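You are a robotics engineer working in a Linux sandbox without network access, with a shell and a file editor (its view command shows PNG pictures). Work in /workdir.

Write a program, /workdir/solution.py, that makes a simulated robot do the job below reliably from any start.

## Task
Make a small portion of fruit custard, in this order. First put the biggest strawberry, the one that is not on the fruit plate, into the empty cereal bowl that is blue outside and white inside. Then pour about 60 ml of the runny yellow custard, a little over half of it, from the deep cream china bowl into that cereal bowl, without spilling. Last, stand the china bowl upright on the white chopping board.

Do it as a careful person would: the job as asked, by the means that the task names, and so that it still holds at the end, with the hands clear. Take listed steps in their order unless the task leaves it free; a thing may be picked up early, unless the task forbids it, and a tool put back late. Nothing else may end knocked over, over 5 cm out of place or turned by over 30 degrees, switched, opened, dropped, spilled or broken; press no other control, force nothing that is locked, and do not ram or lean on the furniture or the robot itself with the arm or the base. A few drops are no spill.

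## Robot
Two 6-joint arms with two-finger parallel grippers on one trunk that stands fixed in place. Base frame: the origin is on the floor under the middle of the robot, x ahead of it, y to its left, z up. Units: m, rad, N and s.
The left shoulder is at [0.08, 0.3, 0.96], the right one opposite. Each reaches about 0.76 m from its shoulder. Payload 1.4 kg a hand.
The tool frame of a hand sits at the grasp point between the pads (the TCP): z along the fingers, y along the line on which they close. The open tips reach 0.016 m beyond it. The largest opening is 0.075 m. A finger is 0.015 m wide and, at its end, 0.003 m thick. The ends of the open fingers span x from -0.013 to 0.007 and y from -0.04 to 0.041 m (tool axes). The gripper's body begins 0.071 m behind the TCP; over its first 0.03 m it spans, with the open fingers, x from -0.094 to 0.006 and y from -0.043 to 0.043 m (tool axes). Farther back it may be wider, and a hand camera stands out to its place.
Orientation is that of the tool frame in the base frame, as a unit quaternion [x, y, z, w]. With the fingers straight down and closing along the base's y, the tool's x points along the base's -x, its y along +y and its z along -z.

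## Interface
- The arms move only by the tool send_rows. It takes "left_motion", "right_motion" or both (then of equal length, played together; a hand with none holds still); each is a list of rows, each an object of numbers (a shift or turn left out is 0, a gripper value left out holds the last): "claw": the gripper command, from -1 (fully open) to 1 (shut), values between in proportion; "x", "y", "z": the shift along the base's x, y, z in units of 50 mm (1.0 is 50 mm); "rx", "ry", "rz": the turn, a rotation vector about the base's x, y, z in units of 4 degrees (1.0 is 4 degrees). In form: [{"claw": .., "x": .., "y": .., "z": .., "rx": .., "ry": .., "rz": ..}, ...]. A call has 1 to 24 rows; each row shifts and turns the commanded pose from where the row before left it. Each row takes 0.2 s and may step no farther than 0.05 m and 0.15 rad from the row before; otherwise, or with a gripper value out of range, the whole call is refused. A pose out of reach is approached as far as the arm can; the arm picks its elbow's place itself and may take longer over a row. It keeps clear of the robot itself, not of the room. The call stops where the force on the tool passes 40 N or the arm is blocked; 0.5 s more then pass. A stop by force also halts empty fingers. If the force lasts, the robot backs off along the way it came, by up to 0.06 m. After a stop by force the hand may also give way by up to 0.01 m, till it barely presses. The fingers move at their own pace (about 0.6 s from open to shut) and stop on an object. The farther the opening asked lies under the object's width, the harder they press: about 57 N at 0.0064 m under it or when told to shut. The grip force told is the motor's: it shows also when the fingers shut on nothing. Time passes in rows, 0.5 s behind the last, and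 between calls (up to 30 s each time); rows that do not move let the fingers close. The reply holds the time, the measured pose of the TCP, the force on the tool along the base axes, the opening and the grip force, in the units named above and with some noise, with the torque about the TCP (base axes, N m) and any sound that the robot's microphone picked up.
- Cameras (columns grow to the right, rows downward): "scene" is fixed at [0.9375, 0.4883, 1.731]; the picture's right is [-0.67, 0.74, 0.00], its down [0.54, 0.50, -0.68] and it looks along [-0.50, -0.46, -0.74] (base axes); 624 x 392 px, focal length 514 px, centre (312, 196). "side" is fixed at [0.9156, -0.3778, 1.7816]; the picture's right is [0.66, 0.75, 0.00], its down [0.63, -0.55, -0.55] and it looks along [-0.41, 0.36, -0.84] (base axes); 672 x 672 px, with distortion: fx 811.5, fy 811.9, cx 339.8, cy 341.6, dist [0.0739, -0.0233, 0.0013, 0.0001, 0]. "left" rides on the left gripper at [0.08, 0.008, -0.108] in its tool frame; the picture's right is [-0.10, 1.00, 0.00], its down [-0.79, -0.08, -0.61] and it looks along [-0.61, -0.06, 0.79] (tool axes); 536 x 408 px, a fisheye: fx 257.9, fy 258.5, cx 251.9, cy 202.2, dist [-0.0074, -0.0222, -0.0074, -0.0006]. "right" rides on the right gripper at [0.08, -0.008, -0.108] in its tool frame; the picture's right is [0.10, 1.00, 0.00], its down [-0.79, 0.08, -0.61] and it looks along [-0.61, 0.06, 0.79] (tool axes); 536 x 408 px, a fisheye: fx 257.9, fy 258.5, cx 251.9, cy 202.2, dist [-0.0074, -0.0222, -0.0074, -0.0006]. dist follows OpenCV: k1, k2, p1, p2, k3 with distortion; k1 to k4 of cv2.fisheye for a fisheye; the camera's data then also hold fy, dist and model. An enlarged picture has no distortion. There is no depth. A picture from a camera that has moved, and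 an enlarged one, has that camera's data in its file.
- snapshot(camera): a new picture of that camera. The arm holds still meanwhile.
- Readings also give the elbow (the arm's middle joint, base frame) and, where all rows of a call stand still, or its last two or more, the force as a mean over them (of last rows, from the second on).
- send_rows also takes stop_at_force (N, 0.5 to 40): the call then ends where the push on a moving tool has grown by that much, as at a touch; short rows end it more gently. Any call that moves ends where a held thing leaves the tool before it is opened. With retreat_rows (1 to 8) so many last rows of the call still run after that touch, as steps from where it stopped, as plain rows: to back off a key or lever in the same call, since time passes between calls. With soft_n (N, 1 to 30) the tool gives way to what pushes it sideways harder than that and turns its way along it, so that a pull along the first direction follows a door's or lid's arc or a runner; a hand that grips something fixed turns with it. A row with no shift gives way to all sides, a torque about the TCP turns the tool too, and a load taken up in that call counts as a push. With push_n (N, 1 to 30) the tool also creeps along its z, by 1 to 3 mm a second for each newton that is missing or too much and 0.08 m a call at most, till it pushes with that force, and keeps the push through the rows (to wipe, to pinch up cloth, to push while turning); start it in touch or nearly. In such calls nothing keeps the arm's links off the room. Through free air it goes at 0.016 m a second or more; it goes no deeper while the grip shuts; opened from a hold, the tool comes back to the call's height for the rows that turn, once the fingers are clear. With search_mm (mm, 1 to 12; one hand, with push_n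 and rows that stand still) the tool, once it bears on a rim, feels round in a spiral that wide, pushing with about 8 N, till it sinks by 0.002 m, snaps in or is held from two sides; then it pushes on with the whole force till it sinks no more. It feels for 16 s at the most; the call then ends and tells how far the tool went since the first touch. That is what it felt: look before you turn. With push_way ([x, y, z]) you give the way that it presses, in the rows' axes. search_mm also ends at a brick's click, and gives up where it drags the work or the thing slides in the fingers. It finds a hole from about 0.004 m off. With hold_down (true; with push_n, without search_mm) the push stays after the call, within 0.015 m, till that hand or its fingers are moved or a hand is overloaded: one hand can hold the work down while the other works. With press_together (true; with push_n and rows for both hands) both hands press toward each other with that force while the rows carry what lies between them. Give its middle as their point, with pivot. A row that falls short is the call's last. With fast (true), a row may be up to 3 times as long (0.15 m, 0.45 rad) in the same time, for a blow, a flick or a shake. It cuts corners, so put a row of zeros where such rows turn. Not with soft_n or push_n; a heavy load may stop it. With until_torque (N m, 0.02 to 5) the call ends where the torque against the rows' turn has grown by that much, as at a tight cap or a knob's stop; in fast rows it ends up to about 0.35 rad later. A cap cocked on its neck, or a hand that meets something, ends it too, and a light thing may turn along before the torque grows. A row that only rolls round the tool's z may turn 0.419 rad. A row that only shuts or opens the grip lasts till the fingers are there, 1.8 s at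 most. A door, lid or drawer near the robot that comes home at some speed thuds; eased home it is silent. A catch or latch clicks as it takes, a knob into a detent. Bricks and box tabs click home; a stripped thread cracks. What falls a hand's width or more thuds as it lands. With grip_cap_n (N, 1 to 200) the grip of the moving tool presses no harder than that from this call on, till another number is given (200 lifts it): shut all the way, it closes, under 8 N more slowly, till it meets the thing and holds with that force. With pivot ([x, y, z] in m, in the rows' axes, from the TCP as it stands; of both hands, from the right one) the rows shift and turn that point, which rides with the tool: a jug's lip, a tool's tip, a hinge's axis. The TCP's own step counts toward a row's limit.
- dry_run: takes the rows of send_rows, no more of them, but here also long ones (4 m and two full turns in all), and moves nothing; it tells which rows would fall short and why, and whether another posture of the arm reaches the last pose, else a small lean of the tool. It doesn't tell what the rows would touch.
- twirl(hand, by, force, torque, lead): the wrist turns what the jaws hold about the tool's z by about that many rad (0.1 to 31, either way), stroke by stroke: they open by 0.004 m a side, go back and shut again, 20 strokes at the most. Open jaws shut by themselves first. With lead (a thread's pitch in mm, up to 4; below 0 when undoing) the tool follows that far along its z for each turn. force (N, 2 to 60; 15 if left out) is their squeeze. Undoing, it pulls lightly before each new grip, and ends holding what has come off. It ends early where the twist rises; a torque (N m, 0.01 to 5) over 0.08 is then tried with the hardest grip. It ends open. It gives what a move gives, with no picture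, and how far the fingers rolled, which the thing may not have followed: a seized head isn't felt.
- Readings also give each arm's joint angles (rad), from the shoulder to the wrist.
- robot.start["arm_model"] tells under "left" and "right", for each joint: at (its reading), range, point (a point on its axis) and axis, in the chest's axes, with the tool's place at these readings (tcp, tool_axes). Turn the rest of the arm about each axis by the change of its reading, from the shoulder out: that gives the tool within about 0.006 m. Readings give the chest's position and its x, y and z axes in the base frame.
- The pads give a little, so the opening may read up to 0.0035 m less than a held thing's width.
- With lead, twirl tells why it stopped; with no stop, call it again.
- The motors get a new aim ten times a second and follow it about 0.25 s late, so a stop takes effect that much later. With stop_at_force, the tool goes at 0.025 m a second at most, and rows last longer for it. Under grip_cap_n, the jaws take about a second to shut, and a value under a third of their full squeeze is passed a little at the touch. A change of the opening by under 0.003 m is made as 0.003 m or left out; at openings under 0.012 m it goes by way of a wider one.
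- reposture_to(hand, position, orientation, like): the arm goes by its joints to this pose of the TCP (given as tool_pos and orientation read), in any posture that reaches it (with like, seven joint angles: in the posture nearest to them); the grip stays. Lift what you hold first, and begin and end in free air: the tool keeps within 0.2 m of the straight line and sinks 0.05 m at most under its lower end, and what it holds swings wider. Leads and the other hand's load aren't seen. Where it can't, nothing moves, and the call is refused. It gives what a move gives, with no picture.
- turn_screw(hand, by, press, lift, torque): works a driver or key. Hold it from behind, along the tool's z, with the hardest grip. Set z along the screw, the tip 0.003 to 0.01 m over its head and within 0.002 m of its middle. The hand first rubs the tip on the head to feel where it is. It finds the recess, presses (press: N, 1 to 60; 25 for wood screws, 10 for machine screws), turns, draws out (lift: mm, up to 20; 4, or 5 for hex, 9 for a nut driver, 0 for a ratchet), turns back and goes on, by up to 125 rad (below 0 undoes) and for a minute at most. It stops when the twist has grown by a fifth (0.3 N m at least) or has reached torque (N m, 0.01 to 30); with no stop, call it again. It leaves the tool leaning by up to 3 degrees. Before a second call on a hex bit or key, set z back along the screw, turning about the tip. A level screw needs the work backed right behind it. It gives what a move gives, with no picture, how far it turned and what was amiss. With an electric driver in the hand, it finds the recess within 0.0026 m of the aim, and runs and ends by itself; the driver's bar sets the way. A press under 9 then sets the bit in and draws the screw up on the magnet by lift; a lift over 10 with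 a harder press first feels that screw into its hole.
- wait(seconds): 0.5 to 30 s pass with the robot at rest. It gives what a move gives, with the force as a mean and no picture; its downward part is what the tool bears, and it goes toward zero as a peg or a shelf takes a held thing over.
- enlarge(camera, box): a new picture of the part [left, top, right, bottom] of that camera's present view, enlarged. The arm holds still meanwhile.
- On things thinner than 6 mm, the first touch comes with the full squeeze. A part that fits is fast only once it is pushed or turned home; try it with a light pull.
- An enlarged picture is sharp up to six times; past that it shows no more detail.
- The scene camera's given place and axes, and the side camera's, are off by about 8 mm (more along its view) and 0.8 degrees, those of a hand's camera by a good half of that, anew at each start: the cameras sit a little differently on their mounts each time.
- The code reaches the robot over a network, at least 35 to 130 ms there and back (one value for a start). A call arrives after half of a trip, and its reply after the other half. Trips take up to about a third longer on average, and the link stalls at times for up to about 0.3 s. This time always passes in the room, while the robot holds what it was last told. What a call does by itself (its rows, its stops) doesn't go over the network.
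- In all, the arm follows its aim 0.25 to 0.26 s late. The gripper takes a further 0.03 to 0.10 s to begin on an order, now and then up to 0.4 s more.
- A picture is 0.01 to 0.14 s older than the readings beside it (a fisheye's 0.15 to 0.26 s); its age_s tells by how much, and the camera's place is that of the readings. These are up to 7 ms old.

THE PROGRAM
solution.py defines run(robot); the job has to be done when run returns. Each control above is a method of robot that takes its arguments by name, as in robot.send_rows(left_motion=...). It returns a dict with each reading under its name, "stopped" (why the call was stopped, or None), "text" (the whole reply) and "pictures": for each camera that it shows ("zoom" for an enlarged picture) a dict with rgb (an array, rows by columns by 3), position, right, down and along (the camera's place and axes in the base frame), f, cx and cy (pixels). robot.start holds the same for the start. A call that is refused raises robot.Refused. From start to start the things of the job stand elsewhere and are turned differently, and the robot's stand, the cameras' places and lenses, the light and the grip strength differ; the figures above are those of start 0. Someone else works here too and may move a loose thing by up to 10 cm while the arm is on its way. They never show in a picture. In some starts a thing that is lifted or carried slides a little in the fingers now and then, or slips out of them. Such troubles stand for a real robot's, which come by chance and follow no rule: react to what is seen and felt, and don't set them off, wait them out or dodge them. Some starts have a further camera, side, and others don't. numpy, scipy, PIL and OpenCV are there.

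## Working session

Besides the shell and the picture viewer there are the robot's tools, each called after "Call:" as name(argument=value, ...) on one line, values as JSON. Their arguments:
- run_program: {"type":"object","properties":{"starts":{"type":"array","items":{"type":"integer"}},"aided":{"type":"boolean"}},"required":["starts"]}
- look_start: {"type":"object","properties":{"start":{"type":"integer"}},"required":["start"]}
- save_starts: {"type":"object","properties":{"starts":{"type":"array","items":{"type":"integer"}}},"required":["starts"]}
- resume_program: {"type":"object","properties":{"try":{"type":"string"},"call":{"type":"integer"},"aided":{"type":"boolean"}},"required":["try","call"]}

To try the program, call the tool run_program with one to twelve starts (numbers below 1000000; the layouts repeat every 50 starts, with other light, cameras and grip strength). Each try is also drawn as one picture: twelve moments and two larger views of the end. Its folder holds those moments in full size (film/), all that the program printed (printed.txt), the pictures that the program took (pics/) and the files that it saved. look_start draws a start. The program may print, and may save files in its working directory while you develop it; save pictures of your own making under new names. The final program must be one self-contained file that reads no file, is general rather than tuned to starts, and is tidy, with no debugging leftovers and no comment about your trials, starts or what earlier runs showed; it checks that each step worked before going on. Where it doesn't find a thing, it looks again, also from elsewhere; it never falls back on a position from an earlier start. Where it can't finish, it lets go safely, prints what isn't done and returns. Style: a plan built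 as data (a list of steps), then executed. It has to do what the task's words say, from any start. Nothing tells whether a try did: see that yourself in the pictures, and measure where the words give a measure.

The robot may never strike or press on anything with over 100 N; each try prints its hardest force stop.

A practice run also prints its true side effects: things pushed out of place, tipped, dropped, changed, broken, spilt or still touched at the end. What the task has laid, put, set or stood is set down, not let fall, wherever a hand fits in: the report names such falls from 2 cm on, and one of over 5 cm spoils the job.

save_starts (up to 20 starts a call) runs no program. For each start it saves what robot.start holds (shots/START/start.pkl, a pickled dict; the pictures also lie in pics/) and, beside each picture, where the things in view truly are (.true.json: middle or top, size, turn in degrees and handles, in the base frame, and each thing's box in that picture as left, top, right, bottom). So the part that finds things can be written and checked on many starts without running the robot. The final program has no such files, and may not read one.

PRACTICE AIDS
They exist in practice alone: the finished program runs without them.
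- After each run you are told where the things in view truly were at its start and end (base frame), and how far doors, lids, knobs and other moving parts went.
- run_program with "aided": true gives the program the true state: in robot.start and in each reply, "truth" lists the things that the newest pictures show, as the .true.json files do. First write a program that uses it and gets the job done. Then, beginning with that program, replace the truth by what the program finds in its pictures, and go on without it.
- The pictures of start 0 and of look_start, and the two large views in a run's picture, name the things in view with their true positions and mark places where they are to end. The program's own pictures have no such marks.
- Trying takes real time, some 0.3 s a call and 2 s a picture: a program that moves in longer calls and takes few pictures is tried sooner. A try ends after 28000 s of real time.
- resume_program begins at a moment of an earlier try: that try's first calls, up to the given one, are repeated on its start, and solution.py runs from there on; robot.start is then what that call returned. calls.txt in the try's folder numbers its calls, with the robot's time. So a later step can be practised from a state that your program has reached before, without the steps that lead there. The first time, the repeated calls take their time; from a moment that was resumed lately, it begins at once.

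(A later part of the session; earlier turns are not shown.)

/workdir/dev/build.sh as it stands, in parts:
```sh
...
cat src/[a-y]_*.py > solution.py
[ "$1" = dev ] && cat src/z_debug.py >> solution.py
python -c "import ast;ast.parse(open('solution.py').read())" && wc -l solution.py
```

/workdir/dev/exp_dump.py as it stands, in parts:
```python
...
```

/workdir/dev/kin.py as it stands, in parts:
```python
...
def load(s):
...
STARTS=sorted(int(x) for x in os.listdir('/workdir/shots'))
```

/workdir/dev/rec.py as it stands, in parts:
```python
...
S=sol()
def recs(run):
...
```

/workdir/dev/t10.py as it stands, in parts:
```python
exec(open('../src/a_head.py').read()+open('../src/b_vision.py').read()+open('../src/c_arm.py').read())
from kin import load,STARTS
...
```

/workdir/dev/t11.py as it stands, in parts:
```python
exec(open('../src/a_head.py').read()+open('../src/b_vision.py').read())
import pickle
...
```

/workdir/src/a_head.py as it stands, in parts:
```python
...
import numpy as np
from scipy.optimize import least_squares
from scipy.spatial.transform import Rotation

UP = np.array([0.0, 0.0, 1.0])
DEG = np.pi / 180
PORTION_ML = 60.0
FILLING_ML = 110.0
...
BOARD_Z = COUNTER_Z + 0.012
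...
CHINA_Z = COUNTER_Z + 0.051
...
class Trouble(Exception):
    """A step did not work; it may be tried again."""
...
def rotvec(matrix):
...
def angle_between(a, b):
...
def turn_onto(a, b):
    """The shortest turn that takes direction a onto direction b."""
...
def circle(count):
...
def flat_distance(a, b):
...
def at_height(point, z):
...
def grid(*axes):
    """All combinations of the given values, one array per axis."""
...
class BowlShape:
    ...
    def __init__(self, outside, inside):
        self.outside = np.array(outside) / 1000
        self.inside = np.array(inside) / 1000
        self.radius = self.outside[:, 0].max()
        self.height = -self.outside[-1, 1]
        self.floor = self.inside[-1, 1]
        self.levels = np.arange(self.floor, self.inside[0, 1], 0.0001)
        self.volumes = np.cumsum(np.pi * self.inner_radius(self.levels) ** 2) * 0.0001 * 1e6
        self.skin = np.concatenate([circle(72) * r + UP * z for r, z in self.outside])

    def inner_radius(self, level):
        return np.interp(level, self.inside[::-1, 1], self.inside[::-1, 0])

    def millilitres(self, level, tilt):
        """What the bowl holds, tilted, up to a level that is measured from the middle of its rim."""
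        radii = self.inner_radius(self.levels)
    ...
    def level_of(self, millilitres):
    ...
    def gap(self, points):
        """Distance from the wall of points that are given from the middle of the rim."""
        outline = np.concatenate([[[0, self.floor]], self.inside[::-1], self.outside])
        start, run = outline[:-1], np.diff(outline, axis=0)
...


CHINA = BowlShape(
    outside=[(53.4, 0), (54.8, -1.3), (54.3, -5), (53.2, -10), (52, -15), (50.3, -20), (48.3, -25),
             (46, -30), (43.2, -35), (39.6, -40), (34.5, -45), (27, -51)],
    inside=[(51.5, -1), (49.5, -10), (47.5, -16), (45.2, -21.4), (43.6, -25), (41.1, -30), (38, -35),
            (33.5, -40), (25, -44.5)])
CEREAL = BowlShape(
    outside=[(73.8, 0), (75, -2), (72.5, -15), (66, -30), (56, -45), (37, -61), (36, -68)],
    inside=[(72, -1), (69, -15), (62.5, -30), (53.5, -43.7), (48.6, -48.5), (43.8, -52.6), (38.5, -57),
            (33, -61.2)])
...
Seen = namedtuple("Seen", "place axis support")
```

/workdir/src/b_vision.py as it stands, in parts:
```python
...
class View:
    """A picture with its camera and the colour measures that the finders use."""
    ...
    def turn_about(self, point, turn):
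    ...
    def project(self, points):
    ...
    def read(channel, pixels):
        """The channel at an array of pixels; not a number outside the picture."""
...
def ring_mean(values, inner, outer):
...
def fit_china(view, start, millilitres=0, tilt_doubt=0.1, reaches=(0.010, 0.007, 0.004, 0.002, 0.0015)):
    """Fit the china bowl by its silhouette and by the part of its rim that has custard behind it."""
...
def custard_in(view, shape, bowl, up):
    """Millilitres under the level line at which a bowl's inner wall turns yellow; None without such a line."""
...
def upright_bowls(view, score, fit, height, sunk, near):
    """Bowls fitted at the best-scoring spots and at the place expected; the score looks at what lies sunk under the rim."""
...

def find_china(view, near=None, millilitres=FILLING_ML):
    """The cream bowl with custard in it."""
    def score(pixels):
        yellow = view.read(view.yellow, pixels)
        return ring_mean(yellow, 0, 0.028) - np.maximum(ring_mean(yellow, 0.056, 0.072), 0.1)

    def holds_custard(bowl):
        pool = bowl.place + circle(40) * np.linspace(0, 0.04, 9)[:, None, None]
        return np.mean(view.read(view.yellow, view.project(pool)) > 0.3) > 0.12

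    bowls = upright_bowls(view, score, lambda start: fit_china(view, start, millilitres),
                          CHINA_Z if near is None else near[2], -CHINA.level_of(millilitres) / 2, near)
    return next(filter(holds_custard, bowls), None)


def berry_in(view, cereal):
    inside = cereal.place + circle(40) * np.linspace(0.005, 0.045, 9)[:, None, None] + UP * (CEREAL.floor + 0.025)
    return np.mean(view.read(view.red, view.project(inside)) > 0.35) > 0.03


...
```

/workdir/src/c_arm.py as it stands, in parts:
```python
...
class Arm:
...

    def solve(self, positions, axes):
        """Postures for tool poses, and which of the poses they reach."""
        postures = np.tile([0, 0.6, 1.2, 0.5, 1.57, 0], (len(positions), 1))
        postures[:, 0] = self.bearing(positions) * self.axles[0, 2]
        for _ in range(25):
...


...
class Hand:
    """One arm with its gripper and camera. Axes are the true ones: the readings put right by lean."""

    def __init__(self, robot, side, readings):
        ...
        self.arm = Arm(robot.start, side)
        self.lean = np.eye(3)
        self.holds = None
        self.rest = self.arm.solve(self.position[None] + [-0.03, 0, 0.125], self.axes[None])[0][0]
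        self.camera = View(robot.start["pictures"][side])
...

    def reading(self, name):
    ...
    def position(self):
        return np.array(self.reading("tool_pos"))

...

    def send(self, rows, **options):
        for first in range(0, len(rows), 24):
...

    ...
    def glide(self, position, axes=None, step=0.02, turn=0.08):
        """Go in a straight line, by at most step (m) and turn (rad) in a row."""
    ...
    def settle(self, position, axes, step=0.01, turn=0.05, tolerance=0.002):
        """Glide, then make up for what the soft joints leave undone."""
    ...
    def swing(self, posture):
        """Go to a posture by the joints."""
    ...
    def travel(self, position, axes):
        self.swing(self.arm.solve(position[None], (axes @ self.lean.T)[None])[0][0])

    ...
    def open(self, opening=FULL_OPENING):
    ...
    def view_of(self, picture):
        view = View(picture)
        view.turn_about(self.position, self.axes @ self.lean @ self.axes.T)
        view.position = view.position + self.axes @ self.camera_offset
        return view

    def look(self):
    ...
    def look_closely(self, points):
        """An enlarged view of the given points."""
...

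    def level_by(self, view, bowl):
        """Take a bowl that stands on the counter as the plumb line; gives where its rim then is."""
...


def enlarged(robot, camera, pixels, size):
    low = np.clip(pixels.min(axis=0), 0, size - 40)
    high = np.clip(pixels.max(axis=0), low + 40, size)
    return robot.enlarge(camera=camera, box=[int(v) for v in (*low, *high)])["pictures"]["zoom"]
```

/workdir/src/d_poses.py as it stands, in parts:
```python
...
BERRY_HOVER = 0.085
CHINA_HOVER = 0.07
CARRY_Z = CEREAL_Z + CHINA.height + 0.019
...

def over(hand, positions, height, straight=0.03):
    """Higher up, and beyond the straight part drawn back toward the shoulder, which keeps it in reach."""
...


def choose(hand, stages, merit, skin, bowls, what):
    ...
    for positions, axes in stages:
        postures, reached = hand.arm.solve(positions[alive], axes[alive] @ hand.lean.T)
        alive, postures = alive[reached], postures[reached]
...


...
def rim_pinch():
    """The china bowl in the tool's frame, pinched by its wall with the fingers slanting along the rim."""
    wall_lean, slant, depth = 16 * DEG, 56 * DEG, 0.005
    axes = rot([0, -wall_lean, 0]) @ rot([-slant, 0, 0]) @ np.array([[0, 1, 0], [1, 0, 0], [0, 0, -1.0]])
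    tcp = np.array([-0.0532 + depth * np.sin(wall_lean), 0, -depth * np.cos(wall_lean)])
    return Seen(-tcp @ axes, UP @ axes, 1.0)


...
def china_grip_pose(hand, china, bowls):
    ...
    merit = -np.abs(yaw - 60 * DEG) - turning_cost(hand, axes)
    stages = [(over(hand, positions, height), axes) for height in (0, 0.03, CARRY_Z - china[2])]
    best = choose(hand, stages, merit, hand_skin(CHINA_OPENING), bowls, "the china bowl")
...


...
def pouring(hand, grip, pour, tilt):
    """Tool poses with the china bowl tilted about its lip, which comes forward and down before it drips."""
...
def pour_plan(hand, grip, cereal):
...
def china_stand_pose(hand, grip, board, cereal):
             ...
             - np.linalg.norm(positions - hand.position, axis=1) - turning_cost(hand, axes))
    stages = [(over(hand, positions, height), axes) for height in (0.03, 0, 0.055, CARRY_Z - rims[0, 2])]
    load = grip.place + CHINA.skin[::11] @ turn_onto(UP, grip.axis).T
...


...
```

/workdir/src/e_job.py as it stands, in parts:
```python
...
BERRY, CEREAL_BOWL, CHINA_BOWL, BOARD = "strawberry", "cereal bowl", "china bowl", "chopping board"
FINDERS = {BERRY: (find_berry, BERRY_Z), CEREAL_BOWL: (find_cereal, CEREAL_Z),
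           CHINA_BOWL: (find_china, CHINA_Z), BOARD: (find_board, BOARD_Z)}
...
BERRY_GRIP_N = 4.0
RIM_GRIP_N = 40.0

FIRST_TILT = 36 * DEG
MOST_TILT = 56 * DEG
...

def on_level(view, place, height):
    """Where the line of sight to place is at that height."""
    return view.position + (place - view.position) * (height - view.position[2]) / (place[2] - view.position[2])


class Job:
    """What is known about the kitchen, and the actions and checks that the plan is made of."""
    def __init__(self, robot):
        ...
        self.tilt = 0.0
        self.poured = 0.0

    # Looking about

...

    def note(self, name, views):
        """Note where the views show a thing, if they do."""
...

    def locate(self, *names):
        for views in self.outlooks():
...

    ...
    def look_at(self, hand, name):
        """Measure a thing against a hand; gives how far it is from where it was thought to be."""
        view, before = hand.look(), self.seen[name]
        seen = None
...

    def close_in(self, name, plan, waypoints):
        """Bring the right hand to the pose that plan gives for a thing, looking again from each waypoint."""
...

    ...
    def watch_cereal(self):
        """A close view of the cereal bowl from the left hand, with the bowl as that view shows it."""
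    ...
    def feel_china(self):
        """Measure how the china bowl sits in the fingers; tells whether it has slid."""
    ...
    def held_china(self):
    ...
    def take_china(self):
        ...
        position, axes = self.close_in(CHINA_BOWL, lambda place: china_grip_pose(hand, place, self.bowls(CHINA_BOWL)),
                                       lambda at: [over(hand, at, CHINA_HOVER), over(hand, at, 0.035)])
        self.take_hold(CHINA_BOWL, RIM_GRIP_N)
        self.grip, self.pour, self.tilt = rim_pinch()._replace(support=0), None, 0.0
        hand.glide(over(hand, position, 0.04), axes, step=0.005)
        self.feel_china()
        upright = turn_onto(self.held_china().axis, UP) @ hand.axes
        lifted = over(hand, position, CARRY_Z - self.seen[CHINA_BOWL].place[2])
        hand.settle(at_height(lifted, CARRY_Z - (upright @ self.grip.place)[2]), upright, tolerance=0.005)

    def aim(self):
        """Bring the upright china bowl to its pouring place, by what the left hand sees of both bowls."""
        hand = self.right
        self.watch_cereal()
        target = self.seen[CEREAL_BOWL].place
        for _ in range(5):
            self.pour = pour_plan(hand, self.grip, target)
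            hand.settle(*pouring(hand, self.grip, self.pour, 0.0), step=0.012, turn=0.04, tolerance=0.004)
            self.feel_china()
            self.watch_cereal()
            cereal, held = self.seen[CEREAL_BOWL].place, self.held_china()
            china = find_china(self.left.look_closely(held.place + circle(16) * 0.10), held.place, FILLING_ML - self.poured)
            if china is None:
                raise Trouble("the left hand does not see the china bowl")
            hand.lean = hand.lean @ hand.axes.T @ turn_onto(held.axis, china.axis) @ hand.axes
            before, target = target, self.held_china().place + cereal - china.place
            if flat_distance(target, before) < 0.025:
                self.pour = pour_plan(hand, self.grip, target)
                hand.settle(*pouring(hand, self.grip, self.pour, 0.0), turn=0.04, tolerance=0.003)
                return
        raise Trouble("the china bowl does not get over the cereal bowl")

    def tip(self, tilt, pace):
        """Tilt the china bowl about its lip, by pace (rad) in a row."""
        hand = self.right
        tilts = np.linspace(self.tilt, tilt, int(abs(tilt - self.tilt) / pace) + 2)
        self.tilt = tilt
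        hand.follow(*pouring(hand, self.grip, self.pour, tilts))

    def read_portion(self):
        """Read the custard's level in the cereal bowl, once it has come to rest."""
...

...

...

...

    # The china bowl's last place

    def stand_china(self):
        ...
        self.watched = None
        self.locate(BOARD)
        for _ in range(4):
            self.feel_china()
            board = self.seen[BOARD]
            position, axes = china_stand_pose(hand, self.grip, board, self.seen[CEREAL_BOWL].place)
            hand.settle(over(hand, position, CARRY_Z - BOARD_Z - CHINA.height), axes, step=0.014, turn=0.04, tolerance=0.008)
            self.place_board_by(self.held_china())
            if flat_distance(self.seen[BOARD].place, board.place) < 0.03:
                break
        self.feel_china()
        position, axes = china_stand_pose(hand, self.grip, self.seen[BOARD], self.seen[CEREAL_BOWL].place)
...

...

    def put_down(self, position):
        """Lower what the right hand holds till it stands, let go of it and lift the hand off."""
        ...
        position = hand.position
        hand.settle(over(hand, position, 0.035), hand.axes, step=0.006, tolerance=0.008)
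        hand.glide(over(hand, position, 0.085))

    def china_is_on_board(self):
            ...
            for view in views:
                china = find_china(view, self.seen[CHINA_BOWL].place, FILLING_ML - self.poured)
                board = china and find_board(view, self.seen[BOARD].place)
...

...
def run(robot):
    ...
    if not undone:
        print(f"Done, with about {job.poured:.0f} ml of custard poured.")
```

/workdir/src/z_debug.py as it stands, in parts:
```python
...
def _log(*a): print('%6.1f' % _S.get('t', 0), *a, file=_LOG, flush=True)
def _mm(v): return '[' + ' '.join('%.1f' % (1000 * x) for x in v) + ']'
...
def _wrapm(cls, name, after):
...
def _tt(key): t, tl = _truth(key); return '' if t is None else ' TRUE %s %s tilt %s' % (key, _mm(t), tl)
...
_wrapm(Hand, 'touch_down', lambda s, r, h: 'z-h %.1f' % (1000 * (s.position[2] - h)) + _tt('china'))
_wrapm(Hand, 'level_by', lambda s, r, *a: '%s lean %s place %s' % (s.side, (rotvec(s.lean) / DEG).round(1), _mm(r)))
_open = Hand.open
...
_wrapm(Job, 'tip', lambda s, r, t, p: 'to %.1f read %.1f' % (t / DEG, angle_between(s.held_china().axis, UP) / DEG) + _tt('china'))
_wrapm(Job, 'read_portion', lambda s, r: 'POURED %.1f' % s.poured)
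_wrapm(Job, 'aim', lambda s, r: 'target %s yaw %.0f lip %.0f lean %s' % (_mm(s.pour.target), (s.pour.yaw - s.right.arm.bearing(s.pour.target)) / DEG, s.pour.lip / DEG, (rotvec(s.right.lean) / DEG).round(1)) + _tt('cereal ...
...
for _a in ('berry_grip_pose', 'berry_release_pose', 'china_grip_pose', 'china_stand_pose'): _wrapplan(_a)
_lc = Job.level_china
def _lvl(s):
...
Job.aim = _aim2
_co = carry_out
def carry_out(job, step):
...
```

Call:
resume_program(try="009_start4", call=81, aided=true)

```text
start 4: the program ran to its end; ended at 122 s after 6 calls; force stops 0; side effects: slurry bowl tipped; spilled 110 ml or g; slurry bowl is still touched; something was spilt; picture: runs/014_start4/film.png
truly, at the start (base frame, m): big strawberry middle [0.422, -0.009, 0.918], turned -34.0 degrees; cereal bowl middle [0.592, -0.145, 0.934], turned -90.0 degrees; deep china bowl middle [0.495, -0.332, 0.926], turned 149.0 degrees; chopping board top [0.492, 0.227, 0.912], turned 69.0 degrees; chopping board middle [0.492, 0.227, 0.906], turned 69.0 degrees; top counter drawer middle [0.632, -0.3, 0.771], slid to 0.0 (shut 0.0, open 0.475); spoon middle [0.682, -0.365, 0.909], turned 85.0 degrees; baking cupboard door middle [0.434, 0.313, 0.506], turned to 0.0 degrees (shut 0.0, open 108.0); kitchen scale tare button middle [0.708, 0.239, 0.919], slid to -0.0 (shut 0.0, open 0.002); second counter drawer middle [0.632, -0.3, 0.629], slid to 0.0 (shut 0.0, open 0.475)
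truly, at the end (base frame, m): big strawberry middle [0.609, -0.141, 0.926], turned -17.0 degrees; cereal bowl middle [0.592, -0.145, 0.934], turned -90.0 degrees; deep china bowl middle [0.555, -0.368, 1.037], turned -145.0 degrees; chopping board top [0.492, 0.227, 0.912], turned 69.0 degrees; spoon middle [0.682, -0.365, 0.909], turned 85.0 degrees; glass sugar bowl middle [0.77, -0.238, 0.926], turned -90.0 degrees; lid middle [0.838, 0.118, 1.139], turned -24.0 degrees; fluted glass bowl middle [0.809, -0.343, 0.928], turned -90.0 degrees; top counter drawer middle [0.632, -0.3, 0.771], slid to 0.0 (shut 0.0, open 0.475); milk bottle middle [0.838, 0.118, 1.021], turned -24.0 degrees; fluted glass bowl middle [0.85, -0.475, 0.928], turned -83.0 degrees; smoked glass bowl middle [0.839, -0.108, 0.926], turned -90.0 degrees; saffron box lid middle [0.847, -0.199, 0.93], turned -92.0 degrees; saffron box middle [0.846, -0.198, 0.925], turned -92.0 degrees; chopping board middle [0.492, 0.227, 0.906], turned 69.0 degrees; apple middle [0.88, -0.252, 0.944], turned -90.0 degrees
truly, parts that move: top counter drawer slides from 0 (shut) to 475 (open) mm: 0 at the start, 0 to 0 on the way, 0 at the end; baking cupboard door turns from 0 (shut) to 108 (open) degrees: 0 at the start, 0 to 0 on the way, 0 at the end; kitchen scale tare button slides from 0 (shut) to 2 (open) mm: -0 at the start, -0 to -0 on the way, -0 at the end; second counter drawer slides from 0 (shut) to 475 (open) mm: 0 at the start, 0 to 0 on the way, 0 at the end
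[([0.555, -0.368, 1.037], 99)]
```

```bash
cd /workdir
python - <<'EOF'
def sub(p,pairs):
    s=open(p).read()
    for a,b in pairs:
        if isinstance(a,tuple):
            i=s.index(a[0]); j=s.index(a[1],i); s=s[:i]+b+s[j:]
        else:
            assert s.count(a)==1,(a,s.count(a)); s=s.replace(a,b)
    open(p,'w').write(s)
open('dev/sub.py','w').write('''def sub(p,pairs):
    s=open(p).read()
    for a,b in pairs:
        if isinstance(a,tuple):
            i=s.index(a[0]); j=s.index(a[1],i) if a[1] else len(s); s=s[:i]+b+s[j:]
        else:
            assert s.count(a)==1,(a,s.count(a)); s=s.replace(a,b)
    open(p,'w').write(s)
''')
sub('src/a_head.py',[
("from scipy.optimize import least_squares\n","from scipy.ndimage import map_coordinates\nfrom scipy.optimize import least_squares\n"),
("""        self.skin = np.concatenate([circle(72) * r + UP * z for r, z in self.outside])
""","""        self.skin = np.concatenate([circle(72) * r + UP * z for r, z in self.outside])
        outline = np.concatenate([[[0, self.floor]], self.inside[::-1], self.outside])
        start, run = outline[:-1], np.diff(outline, axis=0)
        offset = np.column_stack(grid(np.arange(120), np.arange(-80, 40)))[:, None] / 1000 - start
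        share = np.clip(np.sum(offset * run, axis=-1) / np.sum(run * run, axis=-1), 0, 1)
        self.gaps = np.linalg.norm(offset - share[..., None] * run, axis=-1).min(axis=-1).reshape(120, 120)
"""),
(('        """Distance from the wall of points','\n\nCHINA = '),'''        """Distance from the wall (true up to 4 cm) of points that are given from the middle of the rim."""
        cells = [1000 * np.hypot(points[..., 0], points[..., 1]), 1000 * points[..., 2] + 80]
        return map_coordinates(self.gaps, cells, order=1, mode="nearest")
'''),
])
sub('src/b_vision.py',[
(("def find_china(","def berry_in"),'''def find_china(view, near=None, millilitres=FILLING_ML):
    """The cream bowl with custard in it. Where it is expected, the custard may be hidden or glare."""
    def score(pixels):
        yellow = np.clip(view.read(view.yellow, pixels), 0, 0.6)
        pool = sum(ring_mean(yellow, 0, radius) for radius in (0.02, 0.032, 0.044)) / 3
        return pool - 0.5 * np.maximum(ring_mean(yellow, 0.060, 0.076), 0.2)

    def is_china(bowl):
        pool = bowl.place + circle(40) * np.linspace(0, 0.04, 9)[:, None, None]
        return (np.mean(view.read(view.yellow, view.project(pool)) > 0.3) > 0.12
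                or near is not None and np.linalg.norm(bowl.place - near) < 0.035 and bowl.support > 0.65)

    bowls = upright_bowls(view, score, lambda start: fit_china(view, start, millilitres),
                          CHINA_Z if near is None else near[2], -CHINA.level_of(millilitres) / 2, near)
    return next(filter(is_china, bowls), None)


'''),
])
sub('src/c_arm.py',[
('''Axes are the true ones: the readings put right by lean."""''','''Its pose is the readings put right by shift and lean."""'''),
("        self.lean = np.eye(3)\n","        self.shift, self.lean = np.zeros(3), np.eye(3)\n"),
('''return np.array(self.reading("tool_pos"))''','''return self.reading("tool_pos") + self.shift'''),
("""    def send(self, rows""","""    def solve(self, positions, axes):
        return self.arm.solve(positions - self.shift, axes @ self.lean.T)

    def send(self, rows"""),
("self.swing(self.arm.solve(position[None], (axes @ self.lean.T)[None])[0][0])","self.swing(self.solve(position[None], axes[None])[0][0])"),
("self.rest = self.arm.solve(","self.rest = self.solve("),
("""        view = View(picture)
        view.turn_about(self.position, self.axes @ self.lean @ self.axes.T)
""","""        view = View(picture)
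        view.position = view.position + self.shift
        view.turn_about(self.position, self.axes @ self.lean @ self.axes.T)
"""),
(("    def level_by(","\n\ndef enlarged"),'''    def align(self, believed, true):
        """Put the hand's pose right by a thing that it has measured or holds, and whose true pose is known."""
        turn = turn_onto(believed.axis, true.axis)
        self.shift = self.shift + true.place - self.position - turn @ (believed.place - self.position)
        self.lean = self.lean @ self.axes.T @ turn @ self.axes

    def level_by(self, thing, height):
        """Take a thing that stands upright at a known height as plumb line and gauge; gives where it then is."""
        place = at_height(self.position + turn_onto(thing.axis, UP) @ (thing.place - self.position), height)
        self.align(thing, Seen(place, UP, 1.0))
        return place
'''),
])
sub('src/d_poses.py',[
("hand.arm.solve(positions[alive], axes[alive] @ hand.lean.T)","hand.solve(positions[alive], axes[alive])"),
("wall_lean, slant, depth = 16 * DEG, 56 * DEG, 0.005","wall_lean, slant = 19 * DEG, 56 * DEG"),
("tcp = np.array([-0.0532 + depth * np.sin(wall_lean), 0, -depth * np.cos(wall_lean)])","tcp = np.array([-0.0495, 0, -0.014])"),
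("CHINA_HOVER = 0.07","CHINA_HOVER = 0.08"),
("height in (0, 0.03, CARRY_Z - china[2])","height in (0, 0.04, CARRY_Z - china[2])"),
("def over(hand, positions, height, straight=0.03)","def over(hand, positions, height, straight=0.04)"),
("for height in (0.03, 0, 0.055, CARRY_Z - rims[0, 2])","for height in (0.04, 0, CARRY_Z - rims[0, 2])"),
])
sub('src/e_job.py',[
("RIM_GRIP_N = 40.0","RIM_GRIP_N = 60.0"),
(("FIRST_TILT =","\n\ndef on_level"),'''# At TYPICAL_TILT the china bowl keeps TYPICAL_ML; more tilt lets out ML_PER_TILT.
TYPICAL_TILT, TYPICAL_ML = 36 * DEG, 68.0
ML_PER_TILT = 3.1 / DEG
MOST_TILT = 56 * DEG
'''),
("""        self.poured = 0.0

    # Looking""","""        self.filling = None
        self.custard = FILLING_ML

    # Looking"""),
(("        view, before = hand.look(), self.seen[name]","    def close_in"),'''        before = self.seen[name].place
        seen = self.find(name, hand.look(), before)
        if seen is None:
            return None
        self.seen[name] = Seen(hand.level_by(seen, before[2]), UP, seen.support)
        return flat_distance(self.seen[name].place, before)

'''),
(("    def note(self","    def locate"),'''    def find(self, name, view, near=None):
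        return find_china(view, near, self.custard) if name == CHINA_BOWL else FINDERS[name][0](view, near)

    def note(self, name, views):
        """Note where the views show a thing, if they do."""
        finds = [seen._replace(place=on_level(view, seen.place, FINDERS[name][1]))
                 for view in views if (seen := self.find(name, view))]
        if finds:
            best = max(finds, key=lambda seen: seen.support)
            agreeing = [seen.place for seen in finds if flat_distance(seen.place, best.place) < 0.05]
            self.seen[name] = best._replace(place=np.mean(agreeing, axis=0))
        return bool(finds)

'''),
("over(hand, at, 0.035)])","over(hand, at, 0.044)])"),
(("        hand.glide(over(hand, position, 0.04), axes, step=0.005)","    def tip("),'''        hand.glide(over(hand, position, 0.04), axes, step=0.005)
        self.feel_china()
        upright = turn_onto(self.held_china().axis, UP) @ hand.axes
        lifted = over(hand, position, CARRY_Z - self.seen[CHINA_BOWL].place[2])
        hand.settle(at_height(lifted, CARRY_Z - (upright @ self.grip.place)[2]), upright, tolerance=0.005)

    def watch_china(self):
        """A close view of the held china bowl from the left hand, with the bowl as that view shows it."""
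        place = self.held_china().place
        view = self.left.look_closely(place + circle(16) * 0.085)
        china = self.find(CHINA_BOWL, view, place)
        if china is None:
            raise Trouble("the left hand does not see the china bowl")
        return view, china

    def aim(self):
        """Bring the upright china bowl to its pouring place, by what the left hand sees of both bowls."""
        hand = self.right
        self.watch_cereal()
        for _ in range(6):
            cereal = self.seen[CEREAL_BOWL].place
            self.pour = pour_plan(hand, self.grip, cereal)
            position, axes = pouring(hand, self.grip, self.pour, 0.0)
            hand.settle(position, axes, step=0.012, turn=0.04, tolerance=0.003)
            planned = self.held_china()
            self.feel_china()
            self.watch_cereal()
            china = self.watch_china()[1]
            hand.align(self.held_china(), china)
            if (np.linalg.norm(china.place - planned.place - self.seen[CEREAL_BOWL].place + cereal) < 0.006
                    and angle_between(china.axis, UP) < 3 * DEG):
                return
        raise Trouble("the china bowl does not get over the cereal bowl")

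'''),
(("    def read_portion","    # The china bowl's last"),'''    def gauge(self):
        """Read how much the upright china bowl holds, once the custard lies still."""
        readings = []
        while len(readings) < 2 or abs(readings[-1] - readings[-2]) > 2:
            self.robot.wait(seconds=1.5)
            view, china = self.watch_china()
            readings.append(custard_in(view, CHINA, china, UP))
            if readings[-1] is None or len(readings) > 5:
                raise Trouble("the custard's level cannot be read")
        self.custard = np.mean(readings[-2:])
        self.filling = self.filling or self.custard

    def poured(self):
        return self.filling - self.custard if self.filling else 0.0

    def pour_once(self, tilt):
        """Tilt the china bowl that far till it stops running, and bring it upright again; gives the tilt reached."""
        hand = self.right
        self.tip(17 * DEG, 2 * DEG)
        hand.settle(*pouring(hand, self.grip, self.pour, self.tilt), tolerance=0.003)
        self.tip(tilt, 1.0 * DEG)
        hand.glide(*pouring(hand, self.grip, self.pour, tilt), step=0.003, turn=1.0 * DEG)
        self.robot.wait(seconds=2.5)
        reached = angle_between(self.held_china().axis, UP)
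        self.tip(tilt - 11 * DEG, 2.5 * DEG)
        self.robot.wait(seconds=1.5)
        self.level_china()
        return reached

    def pour_portion(self):
        """Pour in ever smaller helpings, reading the level after each."""
        self.level_china()
        tilt = None
        for _ in range(7):
            self.aim()
            self.gauge()
            missing = PORTION_ML - self.poured()
            if missing < 3:
                return
            if tilt is None:
                tilt = TYPICAL_TILT + (TYPICAL_ML - self.custard) / ML_PER_TILT
            helping = missing if missing < 10 else 0.8 * missing
            tilt = self.pour_once(min(tilt + helping / ML_PER_TILT, MOST_TILT))
        raise Trouble("the custard does not run out")

    def level_china(self):
        if self.tilt:
            self.tip(0.0, 2.5 * DEG)

    def portion_is_in(self):
        if abs(self.poured() - PORTION_ML) > 12:
            return False
        view, cereal = self.watch_cereal()
        return custard_in(view, CEREAL, cereal, cereal.axis) is not None

'''),
(("        self.locate(BOARD)\n        for _ in range(4):","    def put_down"),'''        self.locate(BOARD)
        self.feel_china()
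        position, axes = china_stand_pose(hand, self.grip, self.seen[BOARD], self.seen[CEREAL_BOWL].place)
        hand.settle(over(hand, position, CARRY_Z - BOARD_Z - CHINA.height), axes, step=0.014, turn=0.04, tolerance=0.008)
        self.feel_china()
        position, axes = china_stand_pose(hand, self.grip, self.seen[BOARD], self.seen[CEREAL_BOWL].place)
        hand.settle(over(hand, position, 0.035), axes, step=0.008, tolerance=0.004)
        self.put_down(position)

'''),
("china = find_china(view, self.seen[CHINA_BOWL].place, FILLING_ML - self.poured)","china = self.find(CHINA_BOWL, view, self.seen[CHINA_BOWL].place)"),
("hand.settle(over(hand, position, 0.035), hand.axes, step=0.006, tolerance=0.008)","hand.settle(over(hand, position, 0.04), hand.axes, step=0.006, tolerance=0.008)"),
("{job.poured:.0f}","{job.poured():.0f}"),
])
sub('src/z_debug.py',[
("_wrapm(Hand, 'level_by', lambda s, r, *a: '%s lean %s place %s' % (s.side, (rotvec(s.lean) / DEG).round(1), _mm(r)))","_wrapm(Hand, 'align', lambda s, r, *a: '%s lean %s shift %s' % (s.side, (rotvec(s.lean) / DEG).round(1), _mm(s.shift)))"),
("_wrapm(Job, 'read_portion', lambda s, r: 'POURED %.1f' % s.poured)","_wrapm(Job, 'gauge', lambda s, r: 'CUSTARD %.1f POURED %.1f' % (s.custard, s.poured()))"),
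(("_lc = Job.level_china","_co = carry_out"),'''_glide = Hand.glide
def _gl(s, *a, **k):
    z = s.position[2]; _glide(s, *a, **k)
    if _S.get('td'):
        s.robot.snapshot(camera='side' if 'side' in s.robot.start['pictures'] else 'scene'); _log('      step dz %.1f z %.1f fz %.1f' % (1000 * (s.position[2] - z), 1000 * s.position[2], s.reading('wrist_force')[2]), s.reading('ft_torque'), _tt('china'))
Hand.glide = _gl
_td = Hand.touch_down
def _tdn(s, h):
    _S['td'] = 1
    try: _td(s, h)
    finally: _S['td'] = 0
Hand.touch_down = _tdn
'''),
])
EOF
cat > dev/t21.py <<'EOF'
from rec import *
import time
for run in sys.argv[1:]:
  for r in recs(run):
    if r['f'] in('find_china',):
        o=getattr(S,r['f'])(r['view'](),*r['args'])
        if not o or not r['out'] or np.linalg.norm(o.place-r['out'][0])>0.003: print(run,r['f'],r['pic']['tag'],o and (o.place,o.axis,round(o.support,2)),r['out'] and round(r['out'][2],2))
EOF
cat > dev/t6.py <<'EOF'
from rec import *
from kin import load,STARTS
from multiprocessing import Pool
K={'berry':('big strawberry',S.find_berry,S.BERRY_Z),'cereal':('cereal bowl',S.find_cereal,S.CEREAL_Z),'china':('deep china bowl',S.find_china,S.CHINA_Z),'board':('chopping board',S.find_board,S.BOARD_Z)}
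def one(s):
    d,T=load(s); out=[]
    for cam in ('scene','side'):
        if cam not in d['pictures']: continue
        v=S.View(d['pictures'][cam])
        for k in sys.argv[1:] or K:
            n,f,z=K[k]; o=f(v); e=1 if o is None else S.flat_distance(S.on_level(v,o.place,z),T[n]['centre'])
            out.append((s,cam,k,e,o and o.support))
    return out
R=sum(Pool(2).map(one,STARTS),[])
for k in sys.argv[1:] or K:
    e=np.array([r[3] for r in R if r[2]==k]); print(k,len(e),'median %.3f'%np.median(e),'minsup %.2f'%min(r[4] for r in R if r[2]==k and r[4]),[(r[0],r[1],round(float(r[3]),3)) for r in R if r[2]==k and r[3]>0.035])
EOF
cd dev; python t21.py 008* 009_start4 009_start3; python t6.py; cd ..; dev/build.sh dev
```

```text
008* find_china 063_left (array([ 0.631, -0.206,  1.071]), array([-0.025,  0.015,  1.   ]), np.float64(0.77)) None
008* find_china 070_left (array([ 0.626, -0.203,  1.072]), array([-0.015, -0.021,  1.   ]), np.float64(0.77)) None
008* find_china 077_left (array([ 0.626, -0.207,  1.072]), array([-0.008, -0.022,  1.   ]), np.float64(0.77)) None
009_start4 find_china 061_left (array([ 0.623, -0.206,  1.016]), array([-0.096,  0.024,  0.995]), np.float64(0.76)) None
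009_start4 find_china 070_left (array([ 0.62 , -0.207,  1.018]), array([ 0.013, -0.015,  1.   ]), np.float64(0.74)) None
009_start4 find_china 104_scene None None
009_start4 find_china 105_side None None
009_start4 find_china 124_scene None None
009_start3 find_china 060_scene None None
009_start3 find_china 061_side None None
009_start3 find_china 064_scene None None
009_start3 find_china 065_side None None
009_start3 find_china 067_left None 0.61
009_start3 find_china 071_scene None None
009_start3 find_china 072_side None None
009_start3 find_china 075_scene None None
009_start3 find_china 076_side None None
009_start3 find_china 078_left None None
009_start3 find_china 081_left None None
009_start3 find_china 109_left (array([ 0.612, -0.103,  1.079]), array([0.034, 0.02 , 0.999]), np.float64(0.79)) None
berry 78 median 0.011 minsup 1.00 []
cereal 78 median 0.010 minsup 0.71 []
china 78 median 0.010 minsup 0.76 [(24, 'side', 1.0)]
board 78 median 0.011 minsup 0.66 [(25, 'side', 0.045)]
1340 solution.py
```

Call:
run_program(starts=[1,3,4], aided=true)

```text
start 1: the program ran to its end; ended at 182 s after 142 calls; force stops 0; side effects: none; picture: runs/015_start1/film.png
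truly, at the start (base frame, m): big strawberry middle [0.46, -0.085, 0.918], turned -75.0 degrees; cereal bowl middle [0.623, -0.147, 0.934], turned 85.0 degrees; deep china bowl middle [0.572, -0.378, 0.926], turned 6.0 degrees; chopping board top [0.476, 0.165, 0.912], turned -81.0 degrees; chopping board middle [0.476, 0.165, 0.906], turned -81.0 degrees; top counter drawer middle [0.632, -0.3, 0.771], slid to 0.0 (shut 0.0, open 0.475); spoon middle [0.682, -0.365, 0.909], turned 85.0 degrees; baking cupboard door middle [0.434, 0.313, 0.506], turned to 0.0 degrees (shut 0.0, open 108.0); kitchen scale tare button middle [0.708, 0.239, 0.919], slid to -0.0 (shut 0.0, open 0.002); second counter drawer middle [0.632, -0.3, 0.629], slid to 0.0 (shut 0.0, open 0.475)
truly, at the end (base frame, m): big strawberry middle [0.641, -0.142, 0.926], turned -77.0 degrees; cereal bowl middle [0.623, -0.147, 0.934], turned 85.0 degrees; deep china bowl middle [0.523, 0.102, 0.938], turned 57.0 degrees; chopping board top [0.476, 0.165, 0.912], turned -81.0 degrees; chopping board middle [0.476, 0.165, 0.906], turned -81.0 degrees; spoon middle [0.682, -0.365, 0.909], turned 85.0 degrees; top counter drawer middle [0.632, -0.3, 0.771], slid to 0.0 (shut 0.0, open 0.475); kitchen scale tare button middle [0.708, 0.239, 0.919], slid to -0.0 (shut 0.0, open 0.002)
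truly, parts that move: top counter drawer slides from 0 (shut) to 475 (open) mm: 0 at the start, 0 to 0 on the way, 0 at the end; baking cupboard door turns from 0 (shut) to 108 (open) degrees: 0 at the start, 0 to 0 on the way, 0 at the end; kitchen scale tare button slides from 0 (shut) to 2 (open) mm: -0 at the start, -0 to -0 on the way, -0 at the end; second counter drawer slides from 0 (shut) to 475 (open) mm: 0 at the start, 0 to 0 on the way, 0 at the end
Done, with about 63 ml of custard poured.

start 3: the program ran to its end; ended at 194 s after 145 calls; force stops 0; side effects: none; picture: runs/015_start3/film.png
truly, at the start (base frame, m): big strawberry middle [0.428, -0.006, 0.918], turned 68.0 degrees; cereal bowl middle [0.612, -0.039, 0.934], turned -104.0 degrees; deep china bowl middle [0.554, -0.32, 0.926], turned 128.0 degrees; chopping board top [0.476, 0.314, 0.912], turned 98.0 degrees; chopping board middle [0.476, 0.314, 0.906], turned 98.0 degrees; top counter drawer middle [0.632, -0.25, 0.771], slid to 0.0 (shut 0.0, open 0.475); spoon middle [0.682, -0.315, 0.909], turned 85.0 degrees; kitchen scale tare button middle [0.708, 0.289, 0.919], slid to -0.0 (shut 0.0, open 0.002); baking cupboard door middle [0.434, 0.363, 0.506], turned to 0.0 degrees (shut 0.0, open 108.0); second counter drawer middle [0.632, -0.25, 0.629], slid to 0.0 (shut 0.0, open 0.475)
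truly, at the end (base frame, m): big strawberry middle [0.633, -0.031, 0.928], turned 76.0 degrees; cereal bowl middle [0.612, -0.039, 0.934], turned -104.0 degrees; deep china bowl middle [0.469, 0.219, 0.938], turned 178.0 degrees; chopping board top [0.476, 0.314, 0.912], turned 98.0 degrees; chopping board middle [0.476, 0.314, 0.906], turned 98.0 degrees; spoon middle [0.682, -0.315, 0.909], turned 85.0 degrees; top counter drawer middle [0.632, -0.25, 0.771], slid to 0.0 (shut 0.0, open 0.475); kitchen scale tare button middle [0.708, 0.289, 0.919], slid to -0.0 (shut 0.0, open 0.002)
truly, parts that move: top counter drawer slides from 0 (shut) to 475 (open) mm: 0 at the start, 0 to 0 on the way, 0 at the end; kitchen scale tare button slides from 0 (shut) to 2 (open) mm: -0 at the start, -0 to -0 on the way, -0 at the end; baking cupboard door turns from 0 (shut) to 108 (open) degrees: 0 at the start, 0 to 0 on the way, 0 at the end; second counter drawer slides from 0 (shut) to 475 (open) mm: 0 at the start, 0 to 0 on the way, 0 at the end
Done, with about 63 ml of custard poured.

start 4: the program ran to its end; ended at 188 s after 157 calls; force stops 0; side effects: none; picture: runs/015_start4/film.png
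truly, at the start (base frame, m): big strawberry middle [0.422, -0.009, 0.918], turned -34.0 degrees; cereal bowl middle [0.592, -0.145, 0.934], turned -90.0 degrees; deep china bowl middle [0.495, -0.332, 0.926], turned 149.0 degrees; chopping board top [0.492, 0.227, 0.912], turned 69.0 degrees; chopping board middle [0.492, 0.227, 0.906], turned 69.0 degrees; top counter drawer middle [0.632, -0.3, 0.771], slid to 0.0 (shut 0.0, open 0.475); spoon middle [0.682, -0.365, 0.909], turned 85.0 degrees; baking cupboard door middle [0.434, 0.313, 0.506], turned to 0.0 degrees (shut 0.0, open 108.0); kitchen scale tare button middle [0.708, 0.239, 0.919], slid to -0.0 (shut 0.0, open 0.002); second counter drawer middle [0.632, -0.3, 0.629], slid to 0.0 (shut 0.0, open 0.475)
truly, at the end (base frame, m): big strawberry middle [0.609, -0.141, 0.926], turned -17.0 degrees; cereal bowl middle [0.592, -0.145, 0.934], turned -90.0 degrees; deep china bowl middle [0.478, 0.17, 0.938], turned -161.0 degrees; chopping board top [0.492, 0.227, 0.912], turned 69.0 degrees; chopping board middle [0.492, 0.227, 0.906], turned 69.0 degrees; spoon middle [0.682, -0.365, 0.909], turned 85.0 degrees; top counter drawer middle [0.632, -0.3, 0.771], slid to 0.0 (shut 0.0, open 0.475)
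truly, parts that move: top counter drawer slides from 0 (shut) to 475 (open) mm: 0 at the start, 0 to 0 on the way, 0 at the end; baking cupboard door turns from 0 (shut) to 108 (open) degrees: 0 at the start, 0 to 0 on the way, 0 at the end; kitchen scale tare button slides from 0 (shut) to 2 (open) mm: -0 at the start, -0 to -0 on the way, -0 at the end; second counter drawer slides from 0 (shut) to 475 (open) mm: 0 at the start, 0 to 0 on the way, 0 at the end
Done, with about 68 ml of custard poured.
```

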